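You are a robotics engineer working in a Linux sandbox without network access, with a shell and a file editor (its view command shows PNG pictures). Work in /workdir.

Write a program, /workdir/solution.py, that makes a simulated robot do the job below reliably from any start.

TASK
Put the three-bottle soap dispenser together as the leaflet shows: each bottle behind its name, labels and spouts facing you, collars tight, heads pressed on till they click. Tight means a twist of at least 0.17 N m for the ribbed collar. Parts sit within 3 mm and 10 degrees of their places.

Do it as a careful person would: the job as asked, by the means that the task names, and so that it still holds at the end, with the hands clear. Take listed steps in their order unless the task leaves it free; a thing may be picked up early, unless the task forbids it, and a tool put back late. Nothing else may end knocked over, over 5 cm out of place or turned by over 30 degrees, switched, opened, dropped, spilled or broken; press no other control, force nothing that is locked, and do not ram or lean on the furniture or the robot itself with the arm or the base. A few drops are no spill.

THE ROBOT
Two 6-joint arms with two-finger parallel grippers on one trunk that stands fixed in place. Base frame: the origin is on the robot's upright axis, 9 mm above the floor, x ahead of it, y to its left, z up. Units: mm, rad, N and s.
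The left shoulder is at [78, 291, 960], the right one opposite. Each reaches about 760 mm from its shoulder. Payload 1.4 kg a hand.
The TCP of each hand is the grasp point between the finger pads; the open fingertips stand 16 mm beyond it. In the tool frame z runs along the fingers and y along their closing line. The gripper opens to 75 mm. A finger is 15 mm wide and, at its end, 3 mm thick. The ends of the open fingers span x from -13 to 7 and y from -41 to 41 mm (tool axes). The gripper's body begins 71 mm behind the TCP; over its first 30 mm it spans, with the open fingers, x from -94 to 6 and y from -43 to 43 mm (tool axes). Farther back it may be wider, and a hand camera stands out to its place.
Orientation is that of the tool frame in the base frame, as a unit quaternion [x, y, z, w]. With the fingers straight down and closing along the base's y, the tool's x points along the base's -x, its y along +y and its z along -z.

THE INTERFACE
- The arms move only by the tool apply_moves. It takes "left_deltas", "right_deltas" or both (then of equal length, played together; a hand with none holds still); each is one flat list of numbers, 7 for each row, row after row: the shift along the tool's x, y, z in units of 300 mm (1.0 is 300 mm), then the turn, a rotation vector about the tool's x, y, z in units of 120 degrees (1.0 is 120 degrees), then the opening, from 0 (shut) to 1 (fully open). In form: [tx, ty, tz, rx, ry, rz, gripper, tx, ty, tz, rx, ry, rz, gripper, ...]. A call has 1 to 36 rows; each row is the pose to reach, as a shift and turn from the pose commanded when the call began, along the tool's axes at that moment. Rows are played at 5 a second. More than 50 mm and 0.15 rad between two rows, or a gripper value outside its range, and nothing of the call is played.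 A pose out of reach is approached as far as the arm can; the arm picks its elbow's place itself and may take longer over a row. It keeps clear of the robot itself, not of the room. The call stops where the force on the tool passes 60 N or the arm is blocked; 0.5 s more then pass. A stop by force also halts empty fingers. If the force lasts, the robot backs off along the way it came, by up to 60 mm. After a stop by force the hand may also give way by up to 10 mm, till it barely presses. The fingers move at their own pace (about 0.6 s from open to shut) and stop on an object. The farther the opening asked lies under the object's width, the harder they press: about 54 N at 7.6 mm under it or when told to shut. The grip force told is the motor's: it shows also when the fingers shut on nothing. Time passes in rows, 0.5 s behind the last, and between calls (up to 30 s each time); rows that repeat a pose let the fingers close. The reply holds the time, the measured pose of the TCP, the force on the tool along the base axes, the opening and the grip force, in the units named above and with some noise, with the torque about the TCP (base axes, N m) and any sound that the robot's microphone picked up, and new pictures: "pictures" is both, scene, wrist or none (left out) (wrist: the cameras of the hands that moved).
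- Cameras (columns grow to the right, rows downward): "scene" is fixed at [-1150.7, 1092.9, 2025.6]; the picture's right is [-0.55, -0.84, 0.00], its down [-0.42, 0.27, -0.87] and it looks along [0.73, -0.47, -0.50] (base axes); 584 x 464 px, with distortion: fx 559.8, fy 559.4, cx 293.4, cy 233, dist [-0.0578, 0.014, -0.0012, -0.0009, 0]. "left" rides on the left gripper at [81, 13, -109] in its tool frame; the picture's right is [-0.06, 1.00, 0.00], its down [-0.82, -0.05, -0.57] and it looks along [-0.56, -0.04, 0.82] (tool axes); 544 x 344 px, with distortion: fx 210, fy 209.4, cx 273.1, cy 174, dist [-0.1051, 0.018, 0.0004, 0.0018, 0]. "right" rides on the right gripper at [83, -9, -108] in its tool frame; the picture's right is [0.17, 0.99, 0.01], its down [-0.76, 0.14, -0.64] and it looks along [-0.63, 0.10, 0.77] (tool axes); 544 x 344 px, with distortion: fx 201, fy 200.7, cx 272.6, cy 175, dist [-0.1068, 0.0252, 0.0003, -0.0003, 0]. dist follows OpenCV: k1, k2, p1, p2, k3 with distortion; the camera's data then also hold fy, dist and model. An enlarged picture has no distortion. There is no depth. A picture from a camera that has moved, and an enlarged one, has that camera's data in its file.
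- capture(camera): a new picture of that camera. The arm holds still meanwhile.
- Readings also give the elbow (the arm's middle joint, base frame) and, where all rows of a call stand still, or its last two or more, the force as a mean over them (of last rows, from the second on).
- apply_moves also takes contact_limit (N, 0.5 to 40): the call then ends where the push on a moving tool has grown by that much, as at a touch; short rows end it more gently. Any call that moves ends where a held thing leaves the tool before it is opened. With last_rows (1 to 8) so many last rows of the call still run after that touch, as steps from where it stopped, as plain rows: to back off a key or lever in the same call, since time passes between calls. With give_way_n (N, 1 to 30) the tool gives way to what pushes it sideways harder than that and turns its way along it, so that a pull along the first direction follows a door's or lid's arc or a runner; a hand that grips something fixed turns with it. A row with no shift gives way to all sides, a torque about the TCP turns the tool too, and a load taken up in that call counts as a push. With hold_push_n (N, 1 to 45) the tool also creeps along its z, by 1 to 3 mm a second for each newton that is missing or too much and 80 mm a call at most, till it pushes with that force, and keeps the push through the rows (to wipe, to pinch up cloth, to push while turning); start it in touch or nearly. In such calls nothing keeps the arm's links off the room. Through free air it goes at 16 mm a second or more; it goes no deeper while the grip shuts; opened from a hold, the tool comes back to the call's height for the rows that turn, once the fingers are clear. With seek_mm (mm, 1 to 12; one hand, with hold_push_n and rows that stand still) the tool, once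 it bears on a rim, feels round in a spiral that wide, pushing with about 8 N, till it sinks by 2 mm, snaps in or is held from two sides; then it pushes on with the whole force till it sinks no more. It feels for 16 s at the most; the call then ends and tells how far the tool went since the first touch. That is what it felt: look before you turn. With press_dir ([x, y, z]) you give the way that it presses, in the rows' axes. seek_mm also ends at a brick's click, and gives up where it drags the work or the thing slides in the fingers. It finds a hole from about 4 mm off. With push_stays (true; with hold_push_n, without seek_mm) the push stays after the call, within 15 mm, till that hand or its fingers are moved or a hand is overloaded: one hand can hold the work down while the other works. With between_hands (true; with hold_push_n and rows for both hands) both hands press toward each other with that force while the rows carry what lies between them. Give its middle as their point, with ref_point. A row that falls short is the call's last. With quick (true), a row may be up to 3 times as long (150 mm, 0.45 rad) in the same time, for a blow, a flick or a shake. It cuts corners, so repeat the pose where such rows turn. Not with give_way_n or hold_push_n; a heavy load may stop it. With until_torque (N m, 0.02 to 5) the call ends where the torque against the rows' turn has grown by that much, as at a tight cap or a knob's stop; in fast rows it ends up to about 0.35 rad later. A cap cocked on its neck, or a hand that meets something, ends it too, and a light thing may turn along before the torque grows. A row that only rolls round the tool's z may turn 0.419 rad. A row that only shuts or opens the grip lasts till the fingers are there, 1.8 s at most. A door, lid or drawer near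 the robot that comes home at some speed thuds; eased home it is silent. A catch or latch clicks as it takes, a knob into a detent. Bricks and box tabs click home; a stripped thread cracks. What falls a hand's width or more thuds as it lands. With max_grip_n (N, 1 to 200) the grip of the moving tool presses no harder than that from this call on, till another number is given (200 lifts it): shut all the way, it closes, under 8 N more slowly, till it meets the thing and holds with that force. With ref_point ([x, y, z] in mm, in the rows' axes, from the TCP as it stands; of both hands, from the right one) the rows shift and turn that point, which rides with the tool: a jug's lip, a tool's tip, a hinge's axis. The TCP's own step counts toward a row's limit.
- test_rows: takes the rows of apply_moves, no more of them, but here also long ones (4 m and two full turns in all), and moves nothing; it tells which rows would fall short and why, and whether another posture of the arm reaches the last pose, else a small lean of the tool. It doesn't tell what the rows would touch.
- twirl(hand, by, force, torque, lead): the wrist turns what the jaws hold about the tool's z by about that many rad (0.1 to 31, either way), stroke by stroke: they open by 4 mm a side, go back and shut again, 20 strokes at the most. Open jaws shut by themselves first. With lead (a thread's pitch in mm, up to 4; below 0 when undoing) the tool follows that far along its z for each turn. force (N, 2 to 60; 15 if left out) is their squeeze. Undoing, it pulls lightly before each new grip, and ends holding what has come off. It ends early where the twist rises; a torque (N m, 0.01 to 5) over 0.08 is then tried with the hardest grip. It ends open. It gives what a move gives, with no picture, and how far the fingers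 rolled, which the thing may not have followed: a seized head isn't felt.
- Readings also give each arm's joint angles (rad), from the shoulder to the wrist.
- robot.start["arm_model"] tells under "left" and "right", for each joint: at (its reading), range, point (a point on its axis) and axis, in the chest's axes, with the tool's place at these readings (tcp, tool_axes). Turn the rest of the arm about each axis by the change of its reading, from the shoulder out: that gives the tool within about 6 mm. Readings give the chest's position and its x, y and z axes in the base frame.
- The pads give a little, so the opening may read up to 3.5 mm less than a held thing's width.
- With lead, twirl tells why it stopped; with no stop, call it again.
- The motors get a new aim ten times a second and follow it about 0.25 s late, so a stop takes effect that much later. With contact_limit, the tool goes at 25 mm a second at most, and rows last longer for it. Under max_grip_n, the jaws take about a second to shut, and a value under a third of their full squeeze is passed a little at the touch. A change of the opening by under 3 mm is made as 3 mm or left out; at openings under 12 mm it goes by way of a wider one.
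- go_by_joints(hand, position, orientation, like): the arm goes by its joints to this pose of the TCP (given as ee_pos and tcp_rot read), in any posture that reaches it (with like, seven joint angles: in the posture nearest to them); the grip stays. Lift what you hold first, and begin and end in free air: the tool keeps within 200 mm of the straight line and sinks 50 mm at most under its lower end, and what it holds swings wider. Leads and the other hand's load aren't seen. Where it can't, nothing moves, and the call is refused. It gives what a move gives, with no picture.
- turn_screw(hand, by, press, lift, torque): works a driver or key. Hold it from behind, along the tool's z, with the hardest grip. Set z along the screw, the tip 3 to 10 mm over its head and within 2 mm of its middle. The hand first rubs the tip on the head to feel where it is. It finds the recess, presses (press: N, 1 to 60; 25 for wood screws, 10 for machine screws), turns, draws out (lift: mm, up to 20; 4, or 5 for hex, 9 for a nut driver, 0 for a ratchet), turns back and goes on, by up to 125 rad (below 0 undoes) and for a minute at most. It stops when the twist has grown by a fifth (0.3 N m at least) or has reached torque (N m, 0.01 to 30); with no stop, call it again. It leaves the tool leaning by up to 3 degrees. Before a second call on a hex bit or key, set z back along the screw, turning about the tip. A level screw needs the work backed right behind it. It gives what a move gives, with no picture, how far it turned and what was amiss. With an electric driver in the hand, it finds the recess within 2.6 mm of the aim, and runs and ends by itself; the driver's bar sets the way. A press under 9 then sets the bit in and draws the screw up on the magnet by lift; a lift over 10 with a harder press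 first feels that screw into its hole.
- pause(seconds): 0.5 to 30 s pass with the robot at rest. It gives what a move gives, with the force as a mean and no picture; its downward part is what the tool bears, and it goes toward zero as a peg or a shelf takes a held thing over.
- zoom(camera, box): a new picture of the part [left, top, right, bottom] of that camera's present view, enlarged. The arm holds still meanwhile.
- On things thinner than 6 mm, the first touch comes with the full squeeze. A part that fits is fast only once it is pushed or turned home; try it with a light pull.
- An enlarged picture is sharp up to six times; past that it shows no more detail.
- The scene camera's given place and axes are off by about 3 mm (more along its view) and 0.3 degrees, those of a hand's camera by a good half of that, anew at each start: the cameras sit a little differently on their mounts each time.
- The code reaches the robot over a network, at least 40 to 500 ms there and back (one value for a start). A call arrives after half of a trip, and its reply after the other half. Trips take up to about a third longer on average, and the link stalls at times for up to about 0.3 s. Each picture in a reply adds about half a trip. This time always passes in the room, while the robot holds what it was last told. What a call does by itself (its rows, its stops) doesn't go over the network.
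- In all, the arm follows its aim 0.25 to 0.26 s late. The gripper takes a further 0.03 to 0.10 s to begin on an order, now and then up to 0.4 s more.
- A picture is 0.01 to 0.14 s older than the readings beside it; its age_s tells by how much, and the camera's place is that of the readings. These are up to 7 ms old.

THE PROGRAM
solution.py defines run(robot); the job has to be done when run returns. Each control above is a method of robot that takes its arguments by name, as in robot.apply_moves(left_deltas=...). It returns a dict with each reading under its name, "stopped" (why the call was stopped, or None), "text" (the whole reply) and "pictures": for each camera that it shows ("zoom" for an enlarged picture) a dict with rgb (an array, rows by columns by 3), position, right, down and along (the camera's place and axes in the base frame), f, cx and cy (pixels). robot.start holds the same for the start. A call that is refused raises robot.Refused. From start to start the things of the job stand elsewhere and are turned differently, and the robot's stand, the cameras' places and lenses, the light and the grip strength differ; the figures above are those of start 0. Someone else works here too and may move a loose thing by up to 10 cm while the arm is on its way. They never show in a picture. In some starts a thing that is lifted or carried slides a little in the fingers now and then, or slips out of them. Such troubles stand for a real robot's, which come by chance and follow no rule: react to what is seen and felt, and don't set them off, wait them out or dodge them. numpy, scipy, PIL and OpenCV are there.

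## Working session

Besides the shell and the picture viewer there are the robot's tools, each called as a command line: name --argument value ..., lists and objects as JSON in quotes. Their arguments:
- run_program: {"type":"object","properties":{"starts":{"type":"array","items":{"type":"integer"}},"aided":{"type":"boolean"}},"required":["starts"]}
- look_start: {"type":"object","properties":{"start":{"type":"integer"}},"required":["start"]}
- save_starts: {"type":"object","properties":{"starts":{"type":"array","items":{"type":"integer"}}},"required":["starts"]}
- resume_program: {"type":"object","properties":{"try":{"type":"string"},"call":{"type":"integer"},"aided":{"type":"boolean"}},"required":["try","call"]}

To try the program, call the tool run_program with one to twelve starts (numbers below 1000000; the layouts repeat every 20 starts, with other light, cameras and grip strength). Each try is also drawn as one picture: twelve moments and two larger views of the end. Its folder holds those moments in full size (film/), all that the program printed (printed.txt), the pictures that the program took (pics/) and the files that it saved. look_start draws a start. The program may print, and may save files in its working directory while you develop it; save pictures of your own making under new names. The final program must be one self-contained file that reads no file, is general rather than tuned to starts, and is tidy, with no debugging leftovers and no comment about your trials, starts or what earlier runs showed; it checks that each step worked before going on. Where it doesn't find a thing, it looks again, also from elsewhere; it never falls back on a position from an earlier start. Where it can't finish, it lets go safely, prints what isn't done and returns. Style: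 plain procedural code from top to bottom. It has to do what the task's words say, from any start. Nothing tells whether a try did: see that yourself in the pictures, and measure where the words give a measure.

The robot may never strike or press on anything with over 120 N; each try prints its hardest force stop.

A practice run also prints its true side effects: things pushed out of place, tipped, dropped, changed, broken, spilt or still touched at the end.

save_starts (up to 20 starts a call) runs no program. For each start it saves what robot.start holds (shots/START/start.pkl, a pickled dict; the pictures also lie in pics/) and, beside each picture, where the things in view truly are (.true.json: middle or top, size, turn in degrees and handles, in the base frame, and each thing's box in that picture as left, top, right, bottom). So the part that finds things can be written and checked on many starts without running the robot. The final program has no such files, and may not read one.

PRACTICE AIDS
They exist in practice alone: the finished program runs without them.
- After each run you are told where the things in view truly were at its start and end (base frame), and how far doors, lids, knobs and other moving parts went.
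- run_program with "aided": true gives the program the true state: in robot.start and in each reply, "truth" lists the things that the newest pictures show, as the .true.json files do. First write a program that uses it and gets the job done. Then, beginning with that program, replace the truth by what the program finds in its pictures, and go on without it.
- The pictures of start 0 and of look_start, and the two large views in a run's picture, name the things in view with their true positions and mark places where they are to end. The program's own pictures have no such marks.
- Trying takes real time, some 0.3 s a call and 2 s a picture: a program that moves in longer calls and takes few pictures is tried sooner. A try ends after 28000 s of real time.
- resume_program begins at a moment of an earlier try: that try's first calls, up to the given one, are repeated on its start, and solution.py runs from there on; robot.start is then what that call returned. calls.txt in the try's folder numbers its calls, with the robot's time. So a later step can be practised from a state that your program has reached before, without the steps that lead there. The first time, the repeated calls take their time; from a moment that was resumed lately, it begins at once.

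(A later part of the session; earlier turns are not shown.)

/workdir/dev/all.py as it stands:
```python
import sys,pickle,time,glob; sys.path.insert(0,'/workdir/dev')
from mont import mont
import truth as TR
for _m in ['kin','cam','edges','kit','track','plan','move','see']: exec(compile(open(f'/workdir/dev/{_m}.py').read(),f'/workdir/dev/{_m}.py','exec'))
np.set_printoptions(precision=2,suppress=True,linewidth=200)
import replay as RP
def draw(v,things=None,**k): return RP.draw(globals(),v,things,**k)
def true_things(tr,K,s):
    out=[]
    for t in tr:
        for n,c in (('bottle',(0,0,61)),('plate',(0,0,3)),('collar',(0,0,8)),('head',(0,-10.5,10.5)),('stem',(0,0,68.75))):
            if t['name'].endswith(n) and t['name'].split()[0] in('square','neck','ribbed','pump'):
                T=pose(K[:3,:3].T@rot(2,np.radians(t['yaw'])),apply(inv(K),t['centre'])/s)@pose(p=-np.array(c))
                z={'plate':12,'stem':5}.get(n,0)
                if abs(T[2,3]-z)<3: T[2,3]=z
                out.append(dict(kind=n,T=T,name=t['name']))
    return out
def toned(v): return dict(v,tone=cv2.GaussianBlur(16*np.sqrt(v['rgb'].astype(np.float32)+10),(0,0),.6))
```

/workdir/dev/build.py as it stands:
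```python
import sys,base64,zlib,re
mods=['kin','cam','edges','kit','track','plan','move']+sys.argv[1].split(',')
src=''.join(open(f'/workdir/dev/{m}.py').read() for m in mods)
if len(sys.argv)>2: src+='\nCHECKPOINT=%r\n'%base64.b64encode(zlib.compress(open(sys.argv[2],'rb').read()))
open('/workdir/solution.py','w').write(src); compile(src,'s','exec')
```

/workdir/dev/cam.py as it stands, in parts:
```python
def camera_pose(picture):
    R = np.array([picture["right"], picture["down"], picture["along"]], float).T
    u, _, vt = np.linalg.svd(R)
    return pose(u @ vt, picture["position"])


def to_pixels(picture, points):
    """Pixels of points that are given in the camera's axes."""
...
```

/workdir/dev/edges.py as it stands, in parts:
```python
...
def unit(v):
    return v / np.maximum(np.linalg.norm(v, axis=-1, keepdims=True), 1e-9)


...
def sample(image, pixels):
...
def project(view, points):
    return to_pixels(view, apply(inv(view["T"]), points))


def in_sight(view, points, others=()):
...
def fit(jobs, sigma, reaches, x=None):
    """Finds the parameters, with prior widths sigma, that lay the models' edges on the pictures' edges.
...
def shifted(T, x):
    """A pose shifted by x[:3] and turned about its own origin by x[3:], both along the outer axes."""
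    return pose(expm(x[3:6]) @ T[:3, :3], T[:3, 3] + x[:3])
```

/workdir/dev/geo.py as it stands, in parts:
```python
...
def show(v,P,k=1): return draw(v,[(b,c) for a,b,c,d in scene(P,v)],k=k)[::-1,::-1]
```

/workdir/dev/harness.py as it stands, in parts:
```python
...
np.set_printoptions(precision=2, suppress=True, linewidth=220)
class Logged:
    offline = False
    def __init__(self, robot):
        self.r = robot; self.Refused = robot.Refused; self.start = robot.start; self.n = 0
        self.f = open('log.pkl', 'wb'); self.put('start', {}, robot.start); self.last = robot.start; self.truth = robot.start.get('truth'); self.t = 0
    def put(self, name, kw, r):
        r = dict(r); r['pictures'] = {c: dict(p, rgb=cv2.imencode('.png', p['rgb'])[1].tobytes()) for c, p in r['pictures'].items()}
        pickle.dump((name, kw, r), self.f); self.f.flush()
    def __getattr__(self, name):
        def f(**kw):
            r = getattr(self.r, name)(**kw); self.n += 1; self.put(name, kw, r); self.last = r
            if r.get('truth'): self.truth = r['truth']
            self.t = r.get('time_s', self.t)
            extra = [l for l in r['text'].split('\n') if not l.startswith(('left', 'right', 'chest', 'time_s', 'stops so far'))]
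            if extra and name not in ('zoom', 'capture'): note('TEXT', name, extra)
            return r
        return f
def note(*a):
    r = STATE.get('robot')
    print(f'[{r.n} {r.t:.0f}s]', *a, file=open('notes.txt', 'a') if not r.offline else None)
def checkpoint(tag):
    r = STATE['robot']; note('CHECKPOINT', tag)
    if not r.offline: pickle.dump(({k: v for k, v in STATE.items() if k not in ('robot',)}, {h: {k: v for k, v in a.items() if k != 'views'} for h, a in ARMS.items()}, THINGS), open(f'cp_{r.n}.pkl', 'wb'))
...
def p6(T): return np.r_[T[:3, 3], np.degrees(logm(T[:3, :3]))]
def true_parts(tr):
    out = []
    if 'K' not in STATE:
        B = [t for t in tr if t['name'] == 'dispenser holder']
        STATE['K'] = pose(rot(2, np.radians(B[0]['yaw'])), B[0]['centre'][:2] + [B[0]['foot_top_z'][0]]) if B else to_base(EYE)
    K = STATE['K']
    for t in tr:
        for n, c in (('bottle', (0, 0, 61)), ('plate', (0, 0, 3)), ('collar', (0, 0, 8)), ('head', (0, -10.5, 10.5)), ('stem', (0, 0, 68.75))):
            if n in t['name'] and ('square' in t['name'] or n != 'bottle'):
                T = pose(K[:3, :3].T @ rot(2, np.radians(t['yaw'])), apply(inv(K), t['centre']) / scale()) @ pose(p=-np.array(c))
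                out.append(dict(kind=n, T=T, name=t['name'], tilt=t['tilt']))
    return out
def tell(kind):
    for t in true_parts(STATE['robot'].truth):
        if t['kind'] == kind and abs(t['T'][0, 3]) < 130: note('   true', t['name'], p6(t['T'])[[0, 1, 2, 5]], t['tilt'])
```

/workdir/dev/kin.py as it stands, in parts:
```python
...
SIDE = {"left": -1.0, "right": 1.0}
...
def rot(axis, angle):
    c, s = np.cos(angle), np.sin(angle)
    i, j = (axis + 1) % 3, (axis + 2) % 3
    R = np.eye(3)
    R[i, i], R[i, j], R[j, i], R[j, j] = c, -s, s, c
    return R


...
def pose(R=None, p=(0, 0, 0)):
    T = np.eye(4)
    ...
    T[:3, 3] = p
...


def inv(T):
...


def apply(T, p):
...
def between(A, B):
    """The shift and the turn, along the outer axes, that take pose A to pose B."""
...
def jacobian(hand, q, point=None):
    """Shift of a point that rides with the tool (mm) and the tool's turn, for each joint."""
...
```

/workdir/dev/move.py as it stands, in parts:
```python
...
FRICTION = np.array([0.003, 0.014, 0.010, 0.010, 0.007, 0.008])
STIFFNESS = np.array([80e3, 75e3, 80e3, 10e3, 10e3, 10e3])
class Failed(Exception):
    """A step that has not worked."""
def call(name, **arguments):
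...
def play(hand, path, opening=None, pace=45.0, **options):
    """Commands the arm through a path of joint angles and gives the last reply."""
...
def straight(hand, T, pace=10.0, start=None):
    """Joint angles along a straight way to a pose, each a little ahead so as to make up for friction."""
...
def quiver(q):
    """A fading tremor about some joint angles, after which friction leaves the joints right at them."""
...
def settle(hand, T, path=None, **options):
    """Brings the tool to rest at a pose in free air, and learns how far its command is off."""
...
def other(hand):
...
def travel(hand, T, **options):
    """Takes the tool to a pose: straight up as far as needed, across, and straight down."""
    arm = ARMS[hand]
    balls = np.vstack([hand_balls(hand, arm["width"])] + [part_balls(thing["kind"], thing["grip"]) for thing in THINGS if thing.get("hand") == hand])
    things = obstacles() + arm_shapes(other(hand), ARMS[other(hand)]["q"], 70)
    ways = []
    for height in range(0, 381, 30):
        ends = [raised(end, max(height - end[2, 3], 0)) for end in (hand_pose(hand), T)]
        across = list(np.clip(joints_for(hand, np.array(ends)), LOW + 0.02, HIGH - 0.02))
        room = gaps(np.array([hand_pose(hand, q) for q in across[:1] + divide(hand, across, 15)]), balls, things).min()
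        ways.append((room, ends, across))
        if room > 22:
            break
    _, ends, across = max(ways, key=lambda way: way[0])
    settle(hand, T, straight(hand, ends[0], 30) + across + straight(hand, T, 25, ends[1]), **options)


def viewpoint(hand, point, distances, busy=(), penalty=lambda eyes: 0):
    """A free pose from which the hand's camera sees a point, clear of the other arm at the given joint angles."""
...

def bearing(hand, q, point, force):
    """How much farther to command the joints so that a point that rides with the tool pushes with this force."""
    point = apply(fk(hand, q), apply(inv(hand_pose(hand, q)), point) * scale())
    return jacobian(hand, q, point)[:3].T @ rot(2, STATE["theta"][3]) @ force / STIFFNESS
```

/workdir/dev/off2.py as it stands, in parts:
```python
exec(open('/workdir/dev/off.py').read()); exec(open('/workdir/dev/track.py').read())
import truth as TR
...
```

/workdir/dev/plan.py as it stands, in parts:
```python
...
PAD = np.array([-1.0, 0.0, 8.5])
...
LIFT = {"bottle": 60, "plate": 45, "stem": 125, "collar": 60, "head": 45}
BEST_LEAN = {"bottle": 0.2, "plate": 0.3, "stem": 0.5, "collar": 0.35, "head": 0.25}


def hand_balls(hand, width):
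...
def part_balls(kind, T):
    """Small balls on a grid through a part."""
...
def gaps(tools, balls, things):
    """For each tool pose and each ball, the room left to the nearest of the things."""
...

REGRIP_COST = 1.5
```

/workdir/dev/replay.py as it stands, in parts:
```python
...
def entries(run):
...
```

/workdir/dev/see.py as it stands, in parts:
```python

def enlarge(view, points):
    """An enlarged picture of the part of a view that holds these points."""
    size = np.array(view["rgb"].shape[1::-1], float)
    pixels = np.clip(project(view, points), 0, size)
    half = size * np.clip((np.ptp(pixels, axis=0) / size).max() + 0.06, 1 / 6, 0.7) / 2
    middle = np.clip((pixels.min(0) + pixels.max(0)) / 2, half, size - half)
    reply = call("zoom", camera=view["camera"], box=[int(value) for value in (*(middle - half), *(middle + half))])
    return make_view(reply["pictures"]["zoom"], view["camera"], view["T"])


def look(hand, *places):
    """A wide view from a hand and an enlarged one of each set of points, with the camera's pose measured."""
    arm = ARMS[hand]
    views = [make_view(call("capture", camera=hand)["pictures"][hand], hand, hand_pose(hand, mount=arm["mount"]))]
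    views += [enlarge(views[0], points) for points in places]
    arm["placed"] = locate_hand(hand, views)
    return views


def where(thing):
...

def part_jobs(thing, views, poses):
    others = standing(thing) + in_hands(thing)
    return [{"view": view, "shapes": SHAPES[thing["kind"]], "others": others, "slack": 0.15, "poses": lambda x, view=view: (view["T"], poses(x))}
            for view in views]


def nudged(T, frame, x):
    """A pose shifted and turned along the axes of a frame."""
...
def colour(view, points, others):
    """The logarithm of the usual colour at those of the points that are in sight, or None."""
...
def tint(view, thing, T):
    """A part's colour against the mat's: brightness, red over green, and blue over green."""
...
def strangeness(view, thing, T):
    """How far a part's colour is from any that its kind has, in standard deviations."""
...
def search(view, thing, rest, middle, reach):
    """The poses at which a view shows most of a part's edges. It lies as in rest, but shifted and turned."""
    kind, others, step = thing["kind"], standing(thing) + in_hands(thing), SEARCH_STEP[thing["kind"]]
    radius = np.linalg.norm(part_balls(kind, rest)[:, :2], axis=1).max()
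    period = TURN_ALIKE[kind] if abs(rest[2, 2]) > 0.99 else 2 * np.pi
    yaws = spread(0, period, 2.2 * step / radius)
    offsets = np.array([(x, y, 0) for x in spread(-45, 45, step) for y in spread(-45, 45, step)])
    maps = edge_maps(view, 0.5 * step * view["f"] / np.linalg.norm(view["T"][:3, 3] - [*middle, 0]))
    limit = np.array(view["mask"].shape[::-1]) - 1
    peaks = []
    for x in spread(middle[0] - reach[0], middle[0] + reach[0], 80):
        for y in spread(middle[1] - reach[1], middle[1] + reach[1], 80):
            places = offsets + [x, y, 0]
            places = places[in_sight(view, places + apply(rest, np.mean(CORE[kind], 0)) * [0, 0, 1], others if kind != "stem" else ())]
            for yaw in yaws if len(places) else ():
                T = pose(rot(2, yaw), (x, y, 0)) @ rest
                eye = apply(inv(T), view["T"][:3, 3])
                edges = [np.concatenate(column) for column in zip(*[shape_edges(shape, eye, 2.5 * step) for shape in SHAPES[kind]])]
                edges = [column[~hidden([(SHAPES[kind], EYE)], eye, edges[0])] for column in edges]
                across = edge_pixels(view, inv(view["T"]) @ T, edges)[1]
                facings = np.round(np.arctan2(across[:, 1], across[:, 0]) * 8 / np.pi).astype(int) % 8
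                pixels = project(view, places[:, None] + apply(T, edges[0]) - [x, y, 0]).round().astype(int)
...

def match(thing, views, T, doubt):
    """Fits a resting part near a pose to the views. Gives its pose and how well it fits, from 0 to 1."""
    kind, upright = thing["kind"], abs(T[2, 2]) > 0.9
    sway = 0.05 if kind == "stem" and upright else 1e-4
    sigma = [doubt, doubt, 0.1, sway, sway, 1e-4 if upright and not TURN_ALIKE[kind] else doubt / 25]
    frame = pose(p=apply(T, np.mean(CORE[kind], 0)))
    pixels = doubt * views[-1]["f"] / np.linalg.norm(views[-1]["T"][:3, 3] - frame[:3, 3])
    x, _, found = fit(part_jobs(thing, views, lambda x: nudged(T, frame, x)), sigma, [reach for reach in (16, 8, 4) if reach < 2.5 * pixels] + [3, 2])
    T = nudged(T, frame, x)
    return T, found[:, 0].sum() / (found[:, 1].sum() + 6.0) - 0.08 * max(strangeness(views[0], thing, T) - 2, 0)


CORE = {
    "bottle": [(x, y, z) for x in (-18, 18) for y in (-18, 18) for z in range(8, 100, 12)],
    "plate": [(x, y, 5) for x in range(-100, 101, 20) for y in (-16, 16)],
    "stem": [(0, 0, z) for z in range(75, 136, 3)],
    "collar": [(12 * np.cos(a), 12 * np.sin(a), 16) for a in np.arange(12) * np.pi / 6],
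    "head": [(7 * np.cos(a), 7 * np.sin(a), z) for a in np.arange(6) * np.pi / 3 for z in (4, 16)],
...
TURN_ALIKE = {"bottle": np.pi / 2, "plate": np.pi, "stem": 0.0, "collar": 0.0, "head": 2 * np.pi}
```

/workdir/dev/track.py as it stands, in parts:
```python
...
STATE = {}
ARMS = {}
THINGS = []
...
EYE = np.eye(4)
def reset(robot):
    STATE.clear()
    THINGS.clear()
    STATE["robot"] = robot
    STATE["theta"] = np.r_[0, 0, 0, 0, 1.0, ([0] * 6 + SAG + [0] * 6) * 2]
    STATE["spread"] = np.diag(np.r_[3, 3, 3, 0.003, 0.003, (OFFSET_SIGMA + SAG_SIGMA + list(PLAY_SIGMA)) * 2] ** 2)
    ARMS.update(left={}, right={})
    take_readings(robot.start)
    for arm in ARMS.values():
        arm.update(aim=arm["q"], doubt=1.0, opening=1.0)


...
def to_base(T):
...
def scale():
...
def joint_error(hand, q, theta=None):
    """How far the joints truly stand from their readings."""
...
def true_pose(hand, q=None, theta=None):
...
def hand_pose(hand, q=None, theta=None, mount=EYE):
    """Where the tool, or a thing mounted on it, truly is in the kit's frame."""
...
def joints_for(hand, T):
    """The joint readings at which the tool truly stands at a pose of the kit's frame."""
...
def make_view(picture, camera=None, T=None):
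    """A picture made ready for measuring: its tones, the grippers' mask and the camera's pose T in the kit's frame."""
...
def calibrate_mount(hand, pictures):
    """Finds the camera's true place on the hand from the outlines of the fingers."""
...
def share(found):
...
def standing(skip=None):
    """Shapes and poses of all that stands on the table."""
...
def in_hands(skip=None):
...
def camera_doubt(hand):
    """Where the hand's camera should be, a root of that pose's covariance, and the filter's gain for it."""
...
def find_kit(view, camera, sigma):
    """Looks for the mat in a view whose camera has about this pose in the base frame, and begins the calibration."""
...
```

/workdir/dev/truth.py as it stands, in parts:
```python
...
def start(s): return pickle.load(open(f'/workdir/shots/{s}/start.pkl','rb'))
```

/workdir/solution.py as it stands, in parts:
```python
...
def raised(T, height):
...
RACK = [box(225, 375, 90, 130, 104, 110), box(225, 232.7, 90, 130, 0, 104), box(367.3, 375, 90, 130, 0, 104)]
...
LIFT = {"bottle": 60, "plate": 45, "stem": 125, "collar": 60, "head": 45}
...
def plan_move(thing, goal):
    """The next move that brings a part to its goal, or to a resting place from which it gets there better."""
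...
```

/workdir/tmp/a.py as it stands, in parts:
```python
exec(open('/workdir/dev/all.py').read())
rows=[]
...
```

```bash
cd /workdir && python3 - <<'E'
import re
s=open('dev/see.py').read()
i=s.index('def match(thing'); j=s.index('CORE = {')
consts=s[j:]
s=s[:i]+'''def fit_part(jobs, sigma, x=None):
    """Like fit, but on the wide views first, as they reach farther."""
    wide = [job for job in jobs if job["view"].get("dist") is not None]
    camera, T = wide[0]["poses"](np.zeros(len(sigma)))
    pixels = max(sigma[:3]) * wide[0]["view"]["f"] / np.linalg.norm(camera[:3, 3] - T[:3, 3])
    result = fit(wide, sigma, [reach for reach in (16, 8, 4) if reach < 2.5 * pixels] + [3, 2], x)
    return result if len(wide) == len(jobs) else fit(jobs, sigma, [8, 4, 2], result[0])


def match(thing, views, T, doubt, free=False):
    """Fits a part near a pose to the views, with its height and tilt if free. Gives its pose and how well it fits, from 0 to 1."""
    kind, upright = thing["kind"], abs(T[2, 2]) > 0.9
    sway = 0.04 if free or (kind == "stem" and upright) else 1e-4
    sigma = [doubt, doubt, 4 if free else 0.1, sway, sway, 1e-4 if upright and not TURN_ALIKE[kind] else doubt / 25]
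    frame = pose(p=centre(kind, T))
    x, _, found = fit_part(part_jobs(thing, views, lambda x: nudged(T, frame, x)), sigma)
    T = nudged(T, frame, x)
    return T, found[:, 0].sum() / (found[:, 1].sum() + 6.0) - 0.08 * max(strangeness(views[0], thing, T) - 2, 0)


def shown(view, thing, T):
    """How much of a part at this pose a view would show."""
    return in_sight(view, apply(T, CORE[thing["kind"]]), standing(thing) + in_hands(thing)).mean()


def lettering(view, T):
    """Whether a bottle at this pose shows a row of letters where its name should be: 3 if so, -1 if not, 0 if not in sight."""
    grid = apply(T, [[(x, -25, z) for x in range(-10, 11)] for z in np.arange(64, 80.1, 0.5)])
    pixels = project(view, grid)
    detail = np.linalg.svd([(pixels[0, -1] - pixels[0, 0]) / 20, (pixels[-1, 0] - pixels[0, 0]) / 16])[1].min()
    slant = unit(grid[0, 0] - view["T"][:3, 3]) @ T[:3, 1]
    if detail < 0.45 or slant < 0.25 or not in_sight(view, grid[::4, ::4].reshape(-1, 3), standing() + in_hands()).all():
        return 0
    grey = cv2.GaussianBlur(np.log(sample(view["rgb"], pixels).mean(2) + 8), (0, 0), 1)
    above, below = grey[7:-7] - grey[14:], grey[7:-7] - grey[:-14]
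    return 3 if max(np.median(np.minimum(sign * above, sign * below), 1).max() for sign in (-1, 1)) > 0.07 else -1


def read_labels(views):
    """Gathers what the views tell of each bottle's four faces, and turns its frame so that the label is in front."""
    turns = [pose(rot(2, k * np.pi / 2)) for k in range(4)]
    for thing in of_kind("bottle"):
        signs = thing.get("signs", 0) + np.array([sum(lettering(view, where(thing) @ turn) for view in views) for turn in turns])
        thing["signs"] = np.roll(signs, -signs.argmax())
        thing.update({key: thing[key] @ turns[signs.argmax()] for key in ("T", "grip") if key in thing})


def pad_frame(thing):
    """A frame between the pads that hold a part: y along the closing line and x level."""
    tool = hand_pose(thing["hand"])
    y = tool[:3, 1]
    x = unit(np.cross(y, [0, 0, 1]))
    return pose(np.array([x, y, np.cross(x, y)]).T, apply(tool, PAD / scale()))


def measure_grip(thing, points):
    """Measures with both cameras how a part sits in the hand and where the hand is. Gives the views."""
    hand = thing["hand"]
    own, far = look(hand, points), look(other(hand), points)
    far = far if ARMS[other(hand)]["placed"] else []
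    camera, L, gain = camera_doubt(hand)
    T, frame = where(thing), pad_frame(thing)
    for view in own:
        view["T"] = camera
    jobs = part_jobs(thing, own, lambda x: nudged(T, frame, x))
    jobs += part_jobs(thing, far, lambda x: shifted(camera, L @ x[6:]) @ inv(camera) @ nudged(T, frame, x))
    sigma, fits = np.array([2.5, 1, 2.5, 0.02, 0.06, 0.05] + [1] * 6), []
    for slide, swing in ((0, 0), (-6, 0), (-3, 0.15), (-3, -0.15), (-12, 0)):
        fits.append(fit_part(jobs, sigma, np.r_[0, 0, slide, 0, swing, np.zeros(7)]))
        if share(fits[-1][2][:2]) > 0.65:
            break
    x, information, found = max(fits, key=lambda entry: share(entry[2]))
    note('  grip', x[:6] * [1, 1, 1, 57, 57, 57], 'cam', x[6:], found.tolist(), len(fits), ARMS[hand]["placed"])  #dev
    if share(found[:2]) < 0.35:
        raise Failed(f"the {thing['kind']} isn't seen in the hand")
    STATE["theta"] += gain @ x[6:]
    STATE["spread"] -= gain @ (np.eye(6) - inv(information + np.diag(sigma ** -2))[6:, 6:]) @ gain.T
    thing["grip"] = thing["grip"] @ inv(T) @ nudged(T, frame, x)
    for view in own:
        view["T"] = hand_pose(hand, mount=ARMS[hand]["mount"])
    tell(thing)  #dev
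    return own + far
'''
s=s.replace('''def part_jobs(''','''def of_kind(kind):
    return [thing for thing in THINGS if thing["kind"] == kind]


def centre(kind, T):
    return apply(T, np.mean(CORE[kind], 0))


def extent(kind, *poses):
    return np.vstack([part_balls(kind, T)[:, :3] for T in poses])


def part_jobs(''').replace('apply(rest, np.mean(CORE[kind], 0)) * [0, 0, 1]','centre(kind, rest) * [0, 0, 1]').replace('part_balls(kind, rest)[:, :2]','extent(kind, rest)[:, :2]')
head='''

# For each kind of part: points inside it, its usual colours against the mat's (see tint) with their spreads,
# the step in which it is searched for, and the turn after which it looks the same.
'''
open('dev/see.py','w').write(head+consts+s)
p=open('dev/plan.py').read()
p=p.replace('\n\nREGRIP_COST = 1.5\n','').replace('"head": 0.25}\n','"head": 0.25}\nREGRIP_COST = 1.5\n')
open('dev/plan.py','w').write(p)
m=open('dev/move.py').read()
i=m.index('def bearing(')
m=m[:i]+'''def park(hand):
    q = np.array([-0.7 * SIDE[hand], 0, 1.7, 1.3, 0, 0])
    if np.abs(ARMS[hand]["q"] - q).max() > 0.1:
        travel(hand, hand_pose(hand, q))


def bearing(hand, q, point, push, twist=0.0):
    """How much farther to command the joints so that the tool pushes down at a point (N) and twists clockwise (N m)."""
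    J = jacobian(hand, q, apply(true_pose(hand, q), apply(inv(hand_pose(hand, q)), point) * scale()), joint_error(hand, q))
    return -(push * J[2] + 1000 * twist * J[5]) / STIFFNESS


def squeeze(hand, opening, force=200):
    """Opens or shuts the fingers while the arm rests."""
    return play(hand, [ARMS[hand]["aim"]] * 3, opening, max_grip_n=force)
'''
m=m.replace("J = jacobian(hand, q, apply(true_pose(hand, q), apply(inv(hand_pose(hand, q)), point) * scale()), joint_error(hand, q))","J = jacobian(hand, q + joint_error(hand, q), to_base(pose(p=point))[:3, 3])")
open('dev/move.py','w').write(m)
E
cat > dev/stock.py <<'E'


# The parts in the leaflet's order, and the ways in which each may be found lying.
COUNTS = {"bottle": 3, "plate": 1, "stem": 3, "collar": 3, "head": 3}
RESTS = {
    "bottle": [EYE],
    "plate": [pose(p=(0, 0, 12))],
    "stem": [pose(p=(0, 0, 5))],
    "collar": [EYE],
    "head": [EYE],
}


def begin():
    """Calibrates the hands' cameras and finds the kit."""
    pictures = STATE["robot"].start["pictures"]
    for hand, arm in ARMS.items():
        view = make_view(pictures[hand])
        tips = to_pixels(view, apply(inv(camera_pose(view)) @ arm["read"], [(-5, -40, 0), (-5, 40, 0)]))
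        calibrate_mount(hand, [pictures[hand]] + [zoom(hand, view, tip + [(-70, -45), (70, 45)]) for tip in tips])
    if find_kit(make_view(pictures["scene"]), camera_pose(pictures["scene"]), (4, 0.006)):
        return
    for swing in (0.0, 0.6):
        for hand, arm in ARMS.items():
            play(hand, [np.array([-swing * SIDE[hand], 0, 1.4, 1.3, 0, 0])])
            scene, picture = (call("capture", camera=camera)["pictures"][camera] for camera in ("scene", hand))
            if find_kit(make_view(scene), camera_pose(scene), (4, 0.006)) or find_kit(make_view(picture, hand), true_pose(hand) @ arm["mount"], (8, 0.07)):
                return
    raise Failed("the kit isn't found")


def inspect(point, penalty):
    """A wide view of a point from the nearer hand, from a direction for which the penalty is low. None if the view can't be placed."""
    hand = "left" if to_base(pose(p=point))[1, 3] > 60 * np.sign(point[0]) else "right"
    if np.linalg.norm((hand_pose(other(hand))[:3, 3] - point)[:2]) < 330:
        park(other(hand))
    travel(hand, viewpoint(hand, point, (300, 350, 400), penalty=penalty), opening=80)
    view = look(hand)[0]
    note('inspect', hand, point, view["T"][:3, 3], ARMS[hand]["placed"])  #dev
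    return view if ARMS[hand]["placed"] else None


def missing():
    return [kind for kind, count in COUNTS.items() if len(of_kind(kind)) < count]


def lose(thing):
    STATE["lost"] = where(thing)[:2, 3]
    THINGS[:] = [known for known in THINGS if known is not thing]
    note('LOST', thing["kind"], STATE["lost"])  #dev


def discover(view, kind, rests, middle):
    """Adds the parts of a kind that a view shows round a place and that an enlarged picture bears out."""
    probe = {"kind": kind}
    guesses = [match(probe, [view], T, 4) for rest in rests for T in search(view, probe, rest, middle, (200, 200))]
    for T, quality in sorted(guesses, key=lambda guess: -guess[1])[:8]:
        room = gaps(T, np.c_[CORE[kind], np.zeros(len(CORE[kind]))], [entry for entry in standing()[1:] if entry[0] is not RACK or kind != "stem"])
        if kind in missing() and quality > 0.35 and room.min() > 0 and shown(view, probe, T) > (0.35 if kind == "stem" else 0.7):
            views = [view, enlarge(view, extent(kind, T))]
            T, close = match(probe, views, T, 2)
            note('  candidate', kind, p6(T), 'quality %.2f %.2f' % (quality, close), tint(views[0], probe, T))  #dev
            if close > 0.5:
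                THINGS.append({"kind": kind, "T": T, "tint": tint(view, probe, T)})
                read_labels(views[1:])
                tell(THINGS[-1])  #dev


def take_stock(kind=None):
    """Looks over the mat from one place after another till no part is missing, or none of this kind."""
    spots = [(x, y) for y in (0, -90, 90) for x in (-280, 280)] + [(0, -100), (0, 100), (-420, -150), (420, -150)]
    lost = STATE.pop("lost", None)
    if lost is not None:
        spots = [lost, lost + [60, -60], lost + [-60, 40]] + sorted(spots, key=lambda spot: np.linalg.norm(spot - lost))
    for number, spot in enumerate(spots):
        if not missing() or (number > 3 and kind and kind not in missing()):
            return
        view = inspect(np.array([*spot, 40.0]), lambda eyes: -3 * unit(eyes)[:, 2])
        for wanted in missing() if view else ():
            discover(view, wanted, RESTS[wanted][:1 if lost is None and number < 4 else None], spot)


def check_stock(view):
    """Forgets the loose parts that a view doesn't show where they were."""
    for thing in [thing for thing in THINGS if "seat" not in thing and not thing.get("hand")]:
        T = thing["T"]
        if np.linalg.norm(view["T"][:3, 3] - T[:3, 3]) < 400 and shown(view, thing, T) > 0.9 and match(thing, [view], T, 3)[1] < 0.4:
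            if match(thing, [view, enlarge(view, extent(thing["kind"], T))], T, 3)[1] < 0.4:
                lose(thing)
                raise Failed(f"a {thing['kind']} has been moved")


def find_label(thing):
    """Looks at a bottle from other sides till it is clear which face bears the label."""
    for attempt in range(5):
        unseen = np.flatnonzero(thing["signs"] == thing["signs"][0])
        if len(unseen) == 1:
            return
        normals = np.array([thing["T"][:3, :3] @ rot(2, k * np.pi / 2 + 0.3 * attempt * (-1) ** attempt) @ [0, -1, 0] for k in unseen])
        view = inspect(apply(thing["T"], (0, 0, 70)), lambda eyes: -8 * np.clip(unit(eyes) @ normals.T, 0, 0.5).sum(1) - 2 * unit(eyes)[:, 2])
        if view:
            views = [view, enlarge(view, extent("bottle", thing["T"]))]
            find_again(thing, views, 4)
            read_labels(views)
            note('  signs', thing["signs"]); tell(thing)  #dev


def find_again(thing, views, doubt):
    T, quality = match(thing, views, thing["T"], doubt)
    note('  again', thing["kind"], between(thing["T"], T) * [1, 1, 1, 57, 57, 57], 'quality %.2f' % quality)  #dev
    if quality < 0.42:
        lose(thing)
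        raise Failed(f"the {thing['kind']} isn't where it was")
    thing["T"] = T


def read_tags():
    """How red each seat's name tag is. A tag has the colour of the bottle that bears its name."""
    tags = [np.array([(x + dx, -30, z) for dx in range(-25, 26, 2) for z in range(26, 37, 2)], float) for x in SEATS]
    for x in (0, -80, 80):
        view = inspect(np.array([x, -30.0, 30]), lambda eyes: 6 * np.maximum(unit(eyes)[:, 1], -0.6))
        if view:
            close = enlarge(view, np.vstack(tags))
            colours = [colour(close, points, standing()) for points in tags]
            if all(seen is not None for seen in colours):
                redness = np.array([red - green for red, green, _ in colours])
                note('tags', redness, np.array(colours)[:, 1], [thing["tint"] for thing in of_kind("bottle")])  #dev
                if np.diff(np.sort(redness)).min() > 0.08:
                    return redness
    raise Failed("the name tags can't be told apart")
E
python3 - <<'E'
s=open('/workdir/dev/see.py').read()
i=s.index('def enlarge('); j=s.index('def look(')
s=s[:i]+'''def zoom(camera, view, pixels):
    """An enlarged picture of the part of a view that holds these pixels."""
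    size = np.array(view["rgb"].shape[1::-1], float)
    pixels = np.clip(pixels, 0, size)
    half = size * np.clip((np.ptp(pixels, axis=0) / size).max() + 0.06, 1 / 6, 0.7) / 2
    middle = np.clip((pixels.min(0) + pixels.max(0)) / 2, half, size - half)
    return call("zoom", camera=camera, box=[int(value) for value in (*(middle - half), *(middle + half))])["pictures"]["zoom"]


def enlarge(view, points):
    return make_view(zoom(view["camera"], view, project(view, points)), view["camera"], view["T"])


'''+s[j:]
open('/workdir/dev/see.py','w').write(s)
E
python3 - <<'E'
import sys; sys.path.insert(0,'/workdir/dev')
from replay import *
L=entries('009_start0')
for i in (11,12): 
    p=list(L[i][2]['pictures'].values())[0]; print({k:v for k,v in p.items() if k!='rgb'})
print(L[13][2]['text']); print([k for k in L[13][2]])
print([t for t in L[11][2]['truth']][:3])
E
grep -h "hover\|down" runs/009_start17/printed.txt | head -20
```

```text
{'position': array([427.4, 517.4, 963.9]), 'right': array([0.9733, 0.227 , 0.0315]), 'down': array([ 0.0938, -0.5203,  0.8488]), 'along': array([ 0.2091, -0.8233, -0.5278]), 'f': 210.0, 'cx': 273.1, 'cy': 174.0, 'fy': 209.4, 'dist': array([-0.1051,  0.018 ,  0.0004,  0.0018,  0.    ]), 'model': 'radial', 'age_s': 0.096}
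{'position': array([427.4, 517.4, 963.9]), 'right': array([0.9733, 0.227 , 0.0315]), 'down': array([ 0.0938, -0.5203,  0.8488]), 'along': array([ 0.2091, -0.8233, -0.5278]), 'f': 536.6, 'cx': 290.9, 'cy': 394.2, 'age_s': 0.072}
time_s: 36.3
left_ee_pos: [448.6, 400.5, 853.0]
left_tcp_rot: [0.579, 0.789, -0.114, 0.17]
left_ft_force: [0.1, 0.3, -0.7]
left_ft_torque: [-0.01, 0.0, -0.01]
left_gripper_width: 43.0
left_finger_force: 0.0
left_joint angles: [-0.319, 0.559, 0.0, 1.604, 0.967, 1.159, -1.583]
left_elbow: [212.0, 350.0, 1184.0]
right_ee_pos: [458.1, -121.2, 876.3]
right_tcp_rot: [-0.612, 0.664, 0.311, 0.296]
right_ft_force: [1.1, 0.1, -0.3]
right_ft_torque: [-0.04, 0.03, 0.01]
right_gripper_width: 75.0
right_finger_force: 0.0
right_joint angles: [0.192, 0.543, 0.0, 1.672, 0.679, 0.709, -1.183]
right_elbow: [214.2, -269.9, 1185.9]
left joints allow a turn about the tool's z of: [0.349, -3.84]
chest position: [0.0, 0.1, 959.9]
chest axes: [[1.0, 0.0, 0.0], [0.0, 1.0, 0.0], [0.0, 0.0, 1.0]]
['stopped', 'text', 'time_s', 'left_ee_pos', 'left_tcp_rot', 'left_ft_force', 'left_ft_torque', 'left_gripper_width', 'left_finger_force', 'left_joint angles', 'left_elbow', 'right_ee_pos', 'right_tcp_rot', 'right_ft_force', 'right_ft_torque', 'right_gripper_width', 'right_finger_force', 'right_joint angles', 'right_elbow', "left joints allow a turn about the tool's z of", 'chest position', 'chest axes', 'truth', 'pictures']
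[{'name': 'square shampoo bottle', 'centre': [453.0, 461.0, 795.0], 'size': [47.0, 47.0, 114.0], 'yaw': -34.0, 'tilt': 0, 'foot_top_z': [738.0, 852.0]}, {'name': 'pump stem', 'centre': [568.0, -120.0, 807.0], 'size': [21.0, 21.0, 129.0], 'yaw': 73.0, 'tilt': 0, 'foot_top_z': [743.0, 872.0]}, {'name': 'square conditioner bottle', 'centre': [403.0, 322.0, 795.0], 'size': [47.0, 47.0, 114.0], 'yaw': 21.0, 'tilt': 0, 'foot_top_z': [738.0, 852.0]}]
[30 64s] hover [65.58 -1.13 48.67 -0.24  0.29 -0.03]
[31 66s] down [66.33 -1.98 45.34 -0.25  0.34  0.09] [2.4 0.6 5.8]
[37 73s] hover [67.   -1.17 49.59 -0.11  0.12  0.03]
[38 75s] down [66.65 -0.86 45.38 -0.13  0.13  0.09] [ 2.5 -0.3  5.7]
[44 82s] hover [68.69  1.03 50.38 -0.01 -0.14 -0.02]
[45 84s] down [67.19  1.56 38.13  0.38  0.1  -0.05] [0.7 0.6 0.4]
[47 89s] down [67.55  1.53 13.15  0.36 -0.18  0.48] [-0.4 -0.6  2.6]
[72 132s] hover [ 0.11 -1.67 49.68 -0.15  0.04  0.01]
[73 134s] down [-0.67  0.01 38.94  0.02  0.02 -0.18] [-0.3  0.3  0.8]
[75 138s] down [-0.47  0.64 11.67 -0.06 -0.05  0.04] [ 0.8 -0.7  2.8]
[100 183s] hover [-68.02  -2.66  48.76  -0.38  -0.02  -0.06]
[101 185s] down [-67.95  -0.3   37.62  -0.3    0.07   0.02] [2.  2.8 1.9]
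[103 190s] down [-67.96   0.23  12.14  -0.14   0.02   0.14] [-0.9  1.8  3.9]
```

```bash
cd /workdir && ls dev && tail -22 dev/move.py && sed -n 1,45p dev/see.py
```

```text
all.py
ba2.py
build.py
cam.py
collect.py
e0.py
e1.py
e2.py
e3.py
edges.py
exp0.py
exp1.py
geo.py
harness.py
kin.py
kit.py
mont.py
move.py
off.py
off2.py
plan.py
replay.py
see.py
stock.py
track.py
truth.py
    costs = strain(hand, tools) + penalty(tools[:, :3, :3] @ eye + tools[:, :3, 3] - point)
    things = obstacles() + [link for q in (ARMS[other(hand)]["q"], *busy) for link in arm_shapes(other(hand), q, 110)]
    able = np.isfinite(costs)
    costs[able] += np.maximum(40 - gaps(tools[able], hand_balls(hand, 75), things).min(-1), 0)
    return tools[costs.argmin()]


def park(hand):
    q = np.array([-0.7 * SIDE[hand], 0, 1.7, 1.3, 0, 0])
    if np.abs(ARMS[hand]["q"] - q).max() > 0.1:
        travel(hand, hand_pose(hand, q))


def bearing(hand, q, point, push, twist=0.0):
    """How much farther to command the joints so that the tool pushes down at a point (N) and twists clockwise (N m)."""
    J = jacobian(hand, q + joint_error(hand, q), to_base(pose(p=point))[:3, 3])
    return -(push * J[2] + 1000 * twist * J[5]) / STIFFNESS


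def squeeze(hand, opening, force=200):
    """Opens or shuts the fingers while the arm rests."""
    return play(hand, [ARMS[hand]["aim"]] * 3, opening, max_grip_n=force)


# For each kind of part: points inside it, its usual colours against the mat's (see tint) with their spreads,
# the step in which it is searched for, and the turn after which it looks the same.
CORE = {
    "bottle": [(x, y, z) for x in (-18, 18) for y in (-18, 18) for z in range(8, 100, 12)],
    "plate": [(x, y, 5) for x in range(-100, 101, 20) for y in (-16, 16)],
    "stem": [(0, 0, z) for z in range(75, 136, 3)],
    "collar": [(12 * np.cos(a), 12 * np.sin(a), 16) for a in np.arange(12) * np.pi / 6],
    "head": [(7 * np.cos(a), 7 * np.sin(a), z) for a in np.arange(6) * np.pi / 3 for z in (4, 16)],
}
TINTS = {
    "bottle": [((-0.2, -0.1, -0.22), (0.4, 0.07, 0.1)), ((0.4, 0.13, -0.05), (0.3, 0.06, 0.08)), ((-0.4, 0.45, -0.45), (0.4, 0.1, 0.22))],
    "plate": [((0.35, -0.12, 0.2), (0.25, 0.07, 0.06))],
    "stem": [((0.2, 0.14, -0.05), (0.45, 0.07, 0.09))],
    "collar": [((0.55, 0.08, 0.05), (0.25, 0.05, 0.05))],
    "head": [((-0.6, 0.12, 0), (0.4, 0.06, 0.07))],
}
SEARCH_STEP = {"bottle": 5.0, "plate": 6.0, "stem": 3.0, "collar": 3.0, "head": 3.5}
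TURN_ALIKE = {"bottle": np.pi / 2, "plate": np.pi, "stem": 0.0, "collar": 0.0, "head": 2 * np.pi}


def zoom(camera, view, pixels):
    """An enlarged picture of the part of a view that holds these pixels."""
    size = np.array(view["rgb"].shape[1::-1], float)
    pixels = np.clip(pixels, 0, size)
    half = size * np.clip((np.ptp(pixels, axis=0) / size).max() + 0.06, 1 / 6, 0.7) / 2
    middle = np.clip((pixels.min(0) + pixels.max(0)) / 2, half, size - half)
    return call("zoom", camera=camera, box=[int(value) for value in (*(middle - half), *(middle + half))])["pictures"]["zoom"]


def enlarge(view, points):
    return make_view(zoom(view["camera"], view, project(view, points)), view["camera"], view["T"])


def look(hand, *places):
    """A wide view from a hand and an enlarged one of each set of points, with the camera's pose measured."""
    arm = ARMS[hand]
    views = [make_view(call("capture", camera=hand)["pictures"][hand], hand, hand_pose(hand, mount=arm["mount"]))]
    views += [enlarge(views[0], points) for points in places]
    arm["placed"] = locate_hand(hand, views)
    return views


def where(thing):
```

```bash
cd /workdir && cat > dev/work.py <<'E'


# The heights at which a part may catch on its way down, and the one at which it comes to rest.
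LEDGES = {"bottle": [48.0], "plate": [136.2, 130.0], "stem": [136.2, 62.0], "collar": [169.2, 144.5], "head": [169.2]}
HOME = {"bottle": 14.4, "plate": 114.4, "stem": 31.2, "collar": 136.3, "head": 158.0}


def at_height(T, z):
    return raised(T, z - T[2, 3])


def watch(hand, point, tools):
    """Puts a hand where it sees a point from the front while the other hand works at these poses."""
    busy = [joints_for(other(hand), raised(tool, rise)) for tool in tools for rise in (0, 130)]

    def penalty(eyes):
        across, back, up = unit(eyes) @ tools[-1][:3, 1], unit(eyes)[:, 1], unit(eyes)[:, 2]
        return np.linalg.norm(eyes, axis=1) / 200 - 1.5 * np.abs(across) + 2 * (up - 0.5) ** 2 + 8 * np.maximum(back + 0.5, 0)

    travel(hand, viewpoint(hand, point, (280, 350, 420, 500, 600, 700), busy, penalty), opening=80)


def take(thing, plan):
    """Finds a part again from above it and from round it, grips it and lifts it."""
    hand, kind = plan["hand"], thing["kind"]
    planned = thing["T"]
    travel(hand, raised(planned @ plan["tool"], 45), opening=plan["opening"])
    for doubt in (5, 2):
        views = look(hand, extent(kind, thing["T"]))
        find_again(thing, views, doubt)
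        check_stock(views[0])
        tool = thing["T"] @ plan["tool"]
        if np.linalg.norm(between(planned, thing["T"]) / ([12] * 3 + [0.25] * 3)) > 1:
            raise Failed(f"the {kind} lies differently")
        miss = between(hand_pose(hand), tool)
        note('  miss', miss * [1, 1, 1, 57, 57, 57], ARMS[hand]["placed"])  #dev
        if np.linalg.norm(miss[:3]) > 1.5:
            above = raised(tool, max(-0.7 * miss[2], 0))
            settle(hand, tool, straight(hand, above) + straight(hand, tool, start=above))
    squeeze(hand, 0)
    width = ARMS[hand]["width"] / scale()
    note('  closed', round(width, 1), STATE["robot"].last[hand + "_finger_force"], p6(inv(hand_pose(hand)) @ tool))  #dev
    if not plan["width"] - 5 < width < plan["width"] + 3:
        raise Failed(f"the {kind} isn't gripped")
    thing.update(hand=hand, grip=inv(hand_pose(hand)) @ thing["T"], width=width)
    ARMS[hand]["doubt"] = 1.0
    play(hand, straight(hand, raised(hand_pose(hand), LIFT[kind])))


def let_go(thing, T):
    """Leaves a part at this pose and draws the hand away upward."""
    hand = thing.pop("hand")
    thing["T"] = T
    play(hand, [ARMS[hand]["q"]] * 2)
    squeeze(hand, thing["width"] + 14)
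    ARMS[hand]["doubt"] = 1.0
    play(hand, straight(hand, raised(hand_pose(hand), 45)))


def set_down(thing, T):
    hand = thing["hand"]
    settle(hand, raised(T, 3) @ inv(thing["grip"]))
    play(hand, straight(hand, raised(T, -2) @ inv(thing["grip"]), 2))
    let_go(thing, at_height(pose(T[:3, :3], where(thing)[:3, 3]), T[2, 3]))


def fetch(thing, goal):
    """Brings a part over its goal, by way of a resting place if need be. Gives the goal as it is to be turned, and the views of it."""
    kind = thing["kind"]
    for _ in range(4):
        plan = plan_move(thing, goal)
        hand, to = plan["hand"], plan["to"]
        note('PLAN', kind, hand, 'cost %.2f lean %.1f' % (plan["cost"], plan["lean"]), plan["last"], p6(thing["T"]), p6(to))  #dev
        if not np.isfinite(plan["cost"]):
            break
        watch(other(hand), to[:3, 3] * [1, 1, 0] + [0, 0, min(LEDGES[kind][0], 130) if plan["last"] else to[2, 3]], [thing["T"] @ plan["tool"], to @ plan["tool"]])
        take(thing, plan)
        over = at_height(to, LEDGES[kind][0] + 15) if plan["last"] else raised(to, 20)
        travel(hand, over @ inv(thing["grip"]))
        views = measure_grip(thing, extent(kind, over, raised(to, -25 if kind == "head" else 0)))
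        if plan["last"]:
            return to, views
        set_down(thing, to)
        thing["rests"] = thing.get("rests", 0) + 1
    raise Failed(f"no way is found to move the {kind}")


def feel(thing, goal, radius):
    """Rubs the held part to and fro across its goal under a light push."""
    hand, here = thing["hand"], at_height(goal, where(thing)[2, 3])
    k, heading = np.arange(14), STATE["dice"].uniform(0, 2 * np.pi)
    sway = radius * np.sin(0.9 * k)
    steps = np.c_[sway * np.cos(heading + 0.25 * k), sway * np.sin(heading + 0.25 * k), np.zeros((14, 3)), 0.008 * radius * np.sin(1.4 * k)]
    path = joints_for(hand, np.array([shifted(here, step) @ inv(thing["grip"]) for step in steps]))
    tremor = 2.2 * FRICTION * STATE["dice"].choice([-1, 1], 6) * (-1.0) ** k[:, None]
    play(hand, list(np.vstack([path + tremor, quiver(path[0])[4:]]) + bearing(hand, path[0], here[:3, 3], 2.0)))


def sink(thing, goal, ledge, beyond=3.0):
    """Lowers the held part till it is so far beyond a height; where it catches, it feels about or comes down anew."""
    hand = thing["hand"]
    for attempt in range(10):
        aim = pose(p=(*STATE["dice"].normal(0, 0.1 * attempt, 2), 0)) @ goal
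        if attempt:
            settle(hand, at_height(aim, max(where(thing)[2, 3], ledge) + 3) @ inv(thing["grip"]))
            note('  hover', p6(inv(goal) @ where(thing)))  #dev
        drop = where(thing)[2, 3] - ledge + beyond + 3
        play(hand, straight(hand, at_height(aim, ledge - beyond - 3) @ inv(thing["grip"]), max(2, drop / 12)))
        note('  down', ledge, where(thing)[:3, 3], p6(inv(goal) @ where(thing))[3:], ARMS[hand]["force"])  #dev
        if where(thing)[2, 3] > ledge - beyond:
            feel(thing, aim, 1.5 + attempt % 3)
            note('  felt', ledge, where(thing)[:3, 3], p6(inv(goal) @ where(thing))[3:], ARMS[hand]["force"])  #dev
        if where(thing)[2, 3] <= ledge - beyond:
            return
        if attempt % 3 == 1:
            settle(hand, at_height(goal, where(thing)[2, 3] + 3) @ inv(thing["grip"]))
            measure_grip(thing, extent(thing["kind"], where(thing), goal))
    raise Failed(f"the {thing['kind']} doesn't go home")


def insert(thing, goal):
    kind, hand = thing["kind"], thing["hand"]
    over = at_height(goal, LEDGES[kind][0] + 3)
    for _ in range(3):
        settle(hand, over @ inv(thing["grip"]))
        note('  hover', between(over, where(thing)) * [1, 1, 1, 57, 57, 57])  #dev
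        if np.linalg.norm(between(over, where(thing))[:3]) < 1.5:
            break
    for ledge in LEDGES[kind]:
        if where(thing)[2, 3] > ledge - 3:
            sink(thing, goal, ledge)
    if kind != "head":
        sink(thing, goal, HOME[kind], -1.5)


def confirm(thing, hand, goal):
    """Checks with both cameras that a part sits at its goal."""
    points = extent(thing["kind"], goal, raised(goal, 10))
    views = look(hand, points)
    far = look(other(hand), points)
    T, quality = match(thing, views + (far if ARMS[other(hand)]["placed"] else []), goal, 2, free=True)
    miss = between(goal, T)
    note('CONFIRM', thing["kind"], miss * [1, 1, 1, 57, 57, 57], 'quality %.2f' % quality); tell(thing, T)  #dev
    if quality < 0.35:
        lose(thing)
        raise Failed(f"the {thing['kind']} isn't seen at its place")
    if np.linalg.norm(centre(thing["kind"], T) - centre(thing["kind"], goal)) > 3.5 or np.linalg.norm(miss[3:]) > 0.12:
        thing["T"] = T
        raise Failed(f"the {thing['kind']} doesn't sit right")
    thing["T"] = goal


def stem_axis(seat, views):
    """Where the top of a seat's stem truly stands."""
    stem = next(thing for thing in of_kind("stem") if thing.get("seat") == seat)
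    T, quality = match(stem, views, stem["T"], 1.5)
    note('  stem', apply(T, (0, 0, 130)), 'quality %.2f' % quality); tell(stem, T)  #dev
    if quality > 0.35 and np.linalg.norm(apply(T, (0, 0, 130))[:2] - [seat, 0]) < 4:
        stem["T"] = T
    return apply(stem["T"], (0, 0, 130))[:2]
E
cat > dev/ea.py <<'E'

def press(hand, point, forces):
    q = ARMS[hand]["q"]; last = 0
    for force in forces:
        reply = play(hand, [q + bearing(hand, q, point, f) for f in np.linspace(last, force, 4)[1:]] + quiver(q + bearing(hand, q, point, force))[4:]); last = force
        note('PRESS', force, between(hand_pose(hand, q), hand_pose(hand)) * [1, 1, 1, 57, 57, 57], ARMS[hand]["force"], ARMS[hand]["width"])
        if "click" in reply["text"]: break
    play(hand, [q + bearing(hand, q, point, f) for f in np.linspace(last, 3, 8)[1:]] + quiver(q + bearing(hand, q, point, 3))[4:])
    note('EASED', between(hand_pose(hand, q), hand_pose(hand)) * [1, 1, 1, 57, 57, 57], ARMS[hand]["force"], ARMS[hand]["width"])
    return "click" in reply["text"]

def run(robot):
    robot = Logged(robot); reset(robot)
    begin(); note('scale', scale())
    take_stock(); note('missing', missing())
    read_tags()
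    for thing in of_kind("bottle"): note('signs', thing["signs"]); find_label(thing); tell(thing)
    checkpoint('stock')
    stem = min(of_kind("stem"), key=lambda t: np.linalg.norm(to_base(t["T"])[:2, 3] - [60, -300]))
    thing = min(of_kind("head"), key=lambda t: t["T"][0, 3])
    LEDGES["head"] = [143.0]
    goal, views = fetch(thing, pose(p=(*stem["T"][:2, 3], 132))); hand = thing["hand"]
    T, quality = match(stem, views, stem["T"], 1.5); stem["T"] = T; note('stem', p6(T), quality); tell(stem)
    goal[:2, 3] = apply(T, (0, 0, 135))[:2]
    insert(thing, goal)
    feel(thing, goal, 1.0); note('rests at', p6(where(thing)))
    measure_grip(thing, extent("head", goal, raised(goal, -25))); tell(stem)
    clicked = press(hand, where(thing)[:3, 3] + [0, 0, 8], (6, 10, 15, 20, 25, 30, 36, 42, 48)); note('CLICK', clicked, p6(where(thing)))
    measure_grip(thing, extent("head", goal, raised(goal, -25))); tell(stem)
    let_go(thing, where(thing))
    confirm(thing, hand, thing["T"])
E
python3 - <<'E'
import re
t=open('/workdir/dev/track.py').read()
t=t.replace('    STATE["robot"] = robot\n','    STATE.update(robot=robot, dice=np.random.default_rng(0))\n'); open('/workdir/dev/track.py','w').write(t)
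m=open('/workdir/dev/move.py').read()
m=m.replace('''    _, ends, across = max(ways, key=lambda way: way[0])
''','''    _, ends, across = max(ways, key=lambda way: way[0])
    if _ < 22: note('  TIGHT WAY', hand, _, ends[0][:3, 3], ends[1][:3, 3])  #dev
    arm["doubt"] = max(arm["doubt"], 0.7)
''')
open('/workdir/dev/move.py','w').write(m)
h=open('/workdir/dev/harness.py').read()
h=h.replace("print(f'[{r.n} {r.t:.0f}s]'","print(f'[{r.n} {r.t:.0f}s {time.process_time():.0f}c {(time.time() - T0) / 60:.1f}m]'").replace("class Logged:","T0 = time.time()\nclass Logged:")
i=h.index('def true_parts')
h=h[:i]+'''def true_parts(tr):
    out = []
    B = [t for t in tr if t['name'] == 'dispenser holder']
    if 'K' not in STATE and B: STATE['K'] = pose(rot(2, np.radians(B[0]['yaw'])), B[0]['centre'][:2] + [B[0]['foot_top_z'][0]])
    K = STATE.get('K', to_base(EYE))
    for t in tr:
        for n, c in (('bottle', (0, 0, 61)), ('plate', (0, 0, 3)), ('collar', (0, 0, 8)), ('head', (0, -10.5, 10.5)), ('stem', (0, 0, 68.75))):
            if t['name'].endswith(n) and t['name'].split()[0] in ('square', 'neck', 'ribbed', 'pump'):
                T = pose(K[:3, :3].T @ rot(2, np.radians(t['yaw'])), apply(inv(K), t['centre']) / scale())
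                out.append(dict(kind=n, T=T @ pose(p=-np.array(c)), name=t['name'], tilt=t['tilt'], c=c, at=T[:3, 3]))
    return out
def tell(thing, T=None):
    if not STATE['robot'].truth: return
    T = where(thing) if T is None else T
    c = [t for t in true_parts(STATE['robot'].truth) if t['kind'] == thing['kind']]
    if c:
        t = min(c, key=lambda t: np.linalg.norm(t['at'] - apply(T, t['c'])))
        note('      true', t['name'][-22:], p6(t['T'])[[0, 1, 2, 5]], 'tilt', t['tilt'], 'ERR', apply(T, t['c']) - t['at'], round(p6(inv(t['T']) @ T)[5], 1) if thing['kind'] in ('bottle', 'head', 'plate') else '')
'''
open('/workdir/dev/harness.py','w').write(h)
open('/workdir/dev/build.py','w').write('''import sys,base64,zlib,re
final=sys.argv[1]=='final'
mods=['kin','cam','edges','kit','track','plan','move','see','stock','work']+(['fasten','main'] if final else sys.argv[1].split(','))
src=''.join(open(f'/workdir/dev/{m}.py').read() for m in mods)
if final: src=''.join(l for l in src.splitlines(True) if not l.rstrip().endswith('#dev'))
if len(sys.argv)>2: src+='\\nCHECKPOINT=%r\\n'%base64.b64encode(zlib.compress(open(sys.argv[2],'rb').read()))
open('/workdir/solution.py','w').write(src); compile(src,'s','exec')
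''')
a=open('/workdir/dev/all.py').read()
a=a.replace("'move','see']","'move','see','stock','work']").replace("import replay as RP","import replay as RP\ndef note(*a): print(*a)\ndef tell(*a): pass")
open('/workdir/dev/all.py','w').write(a)
E
python3 dev/build.py harness,ea && python3 -m pyflakes solution.py 2>&1 | head
```

```text
python3.13: No module named pyflakes
```

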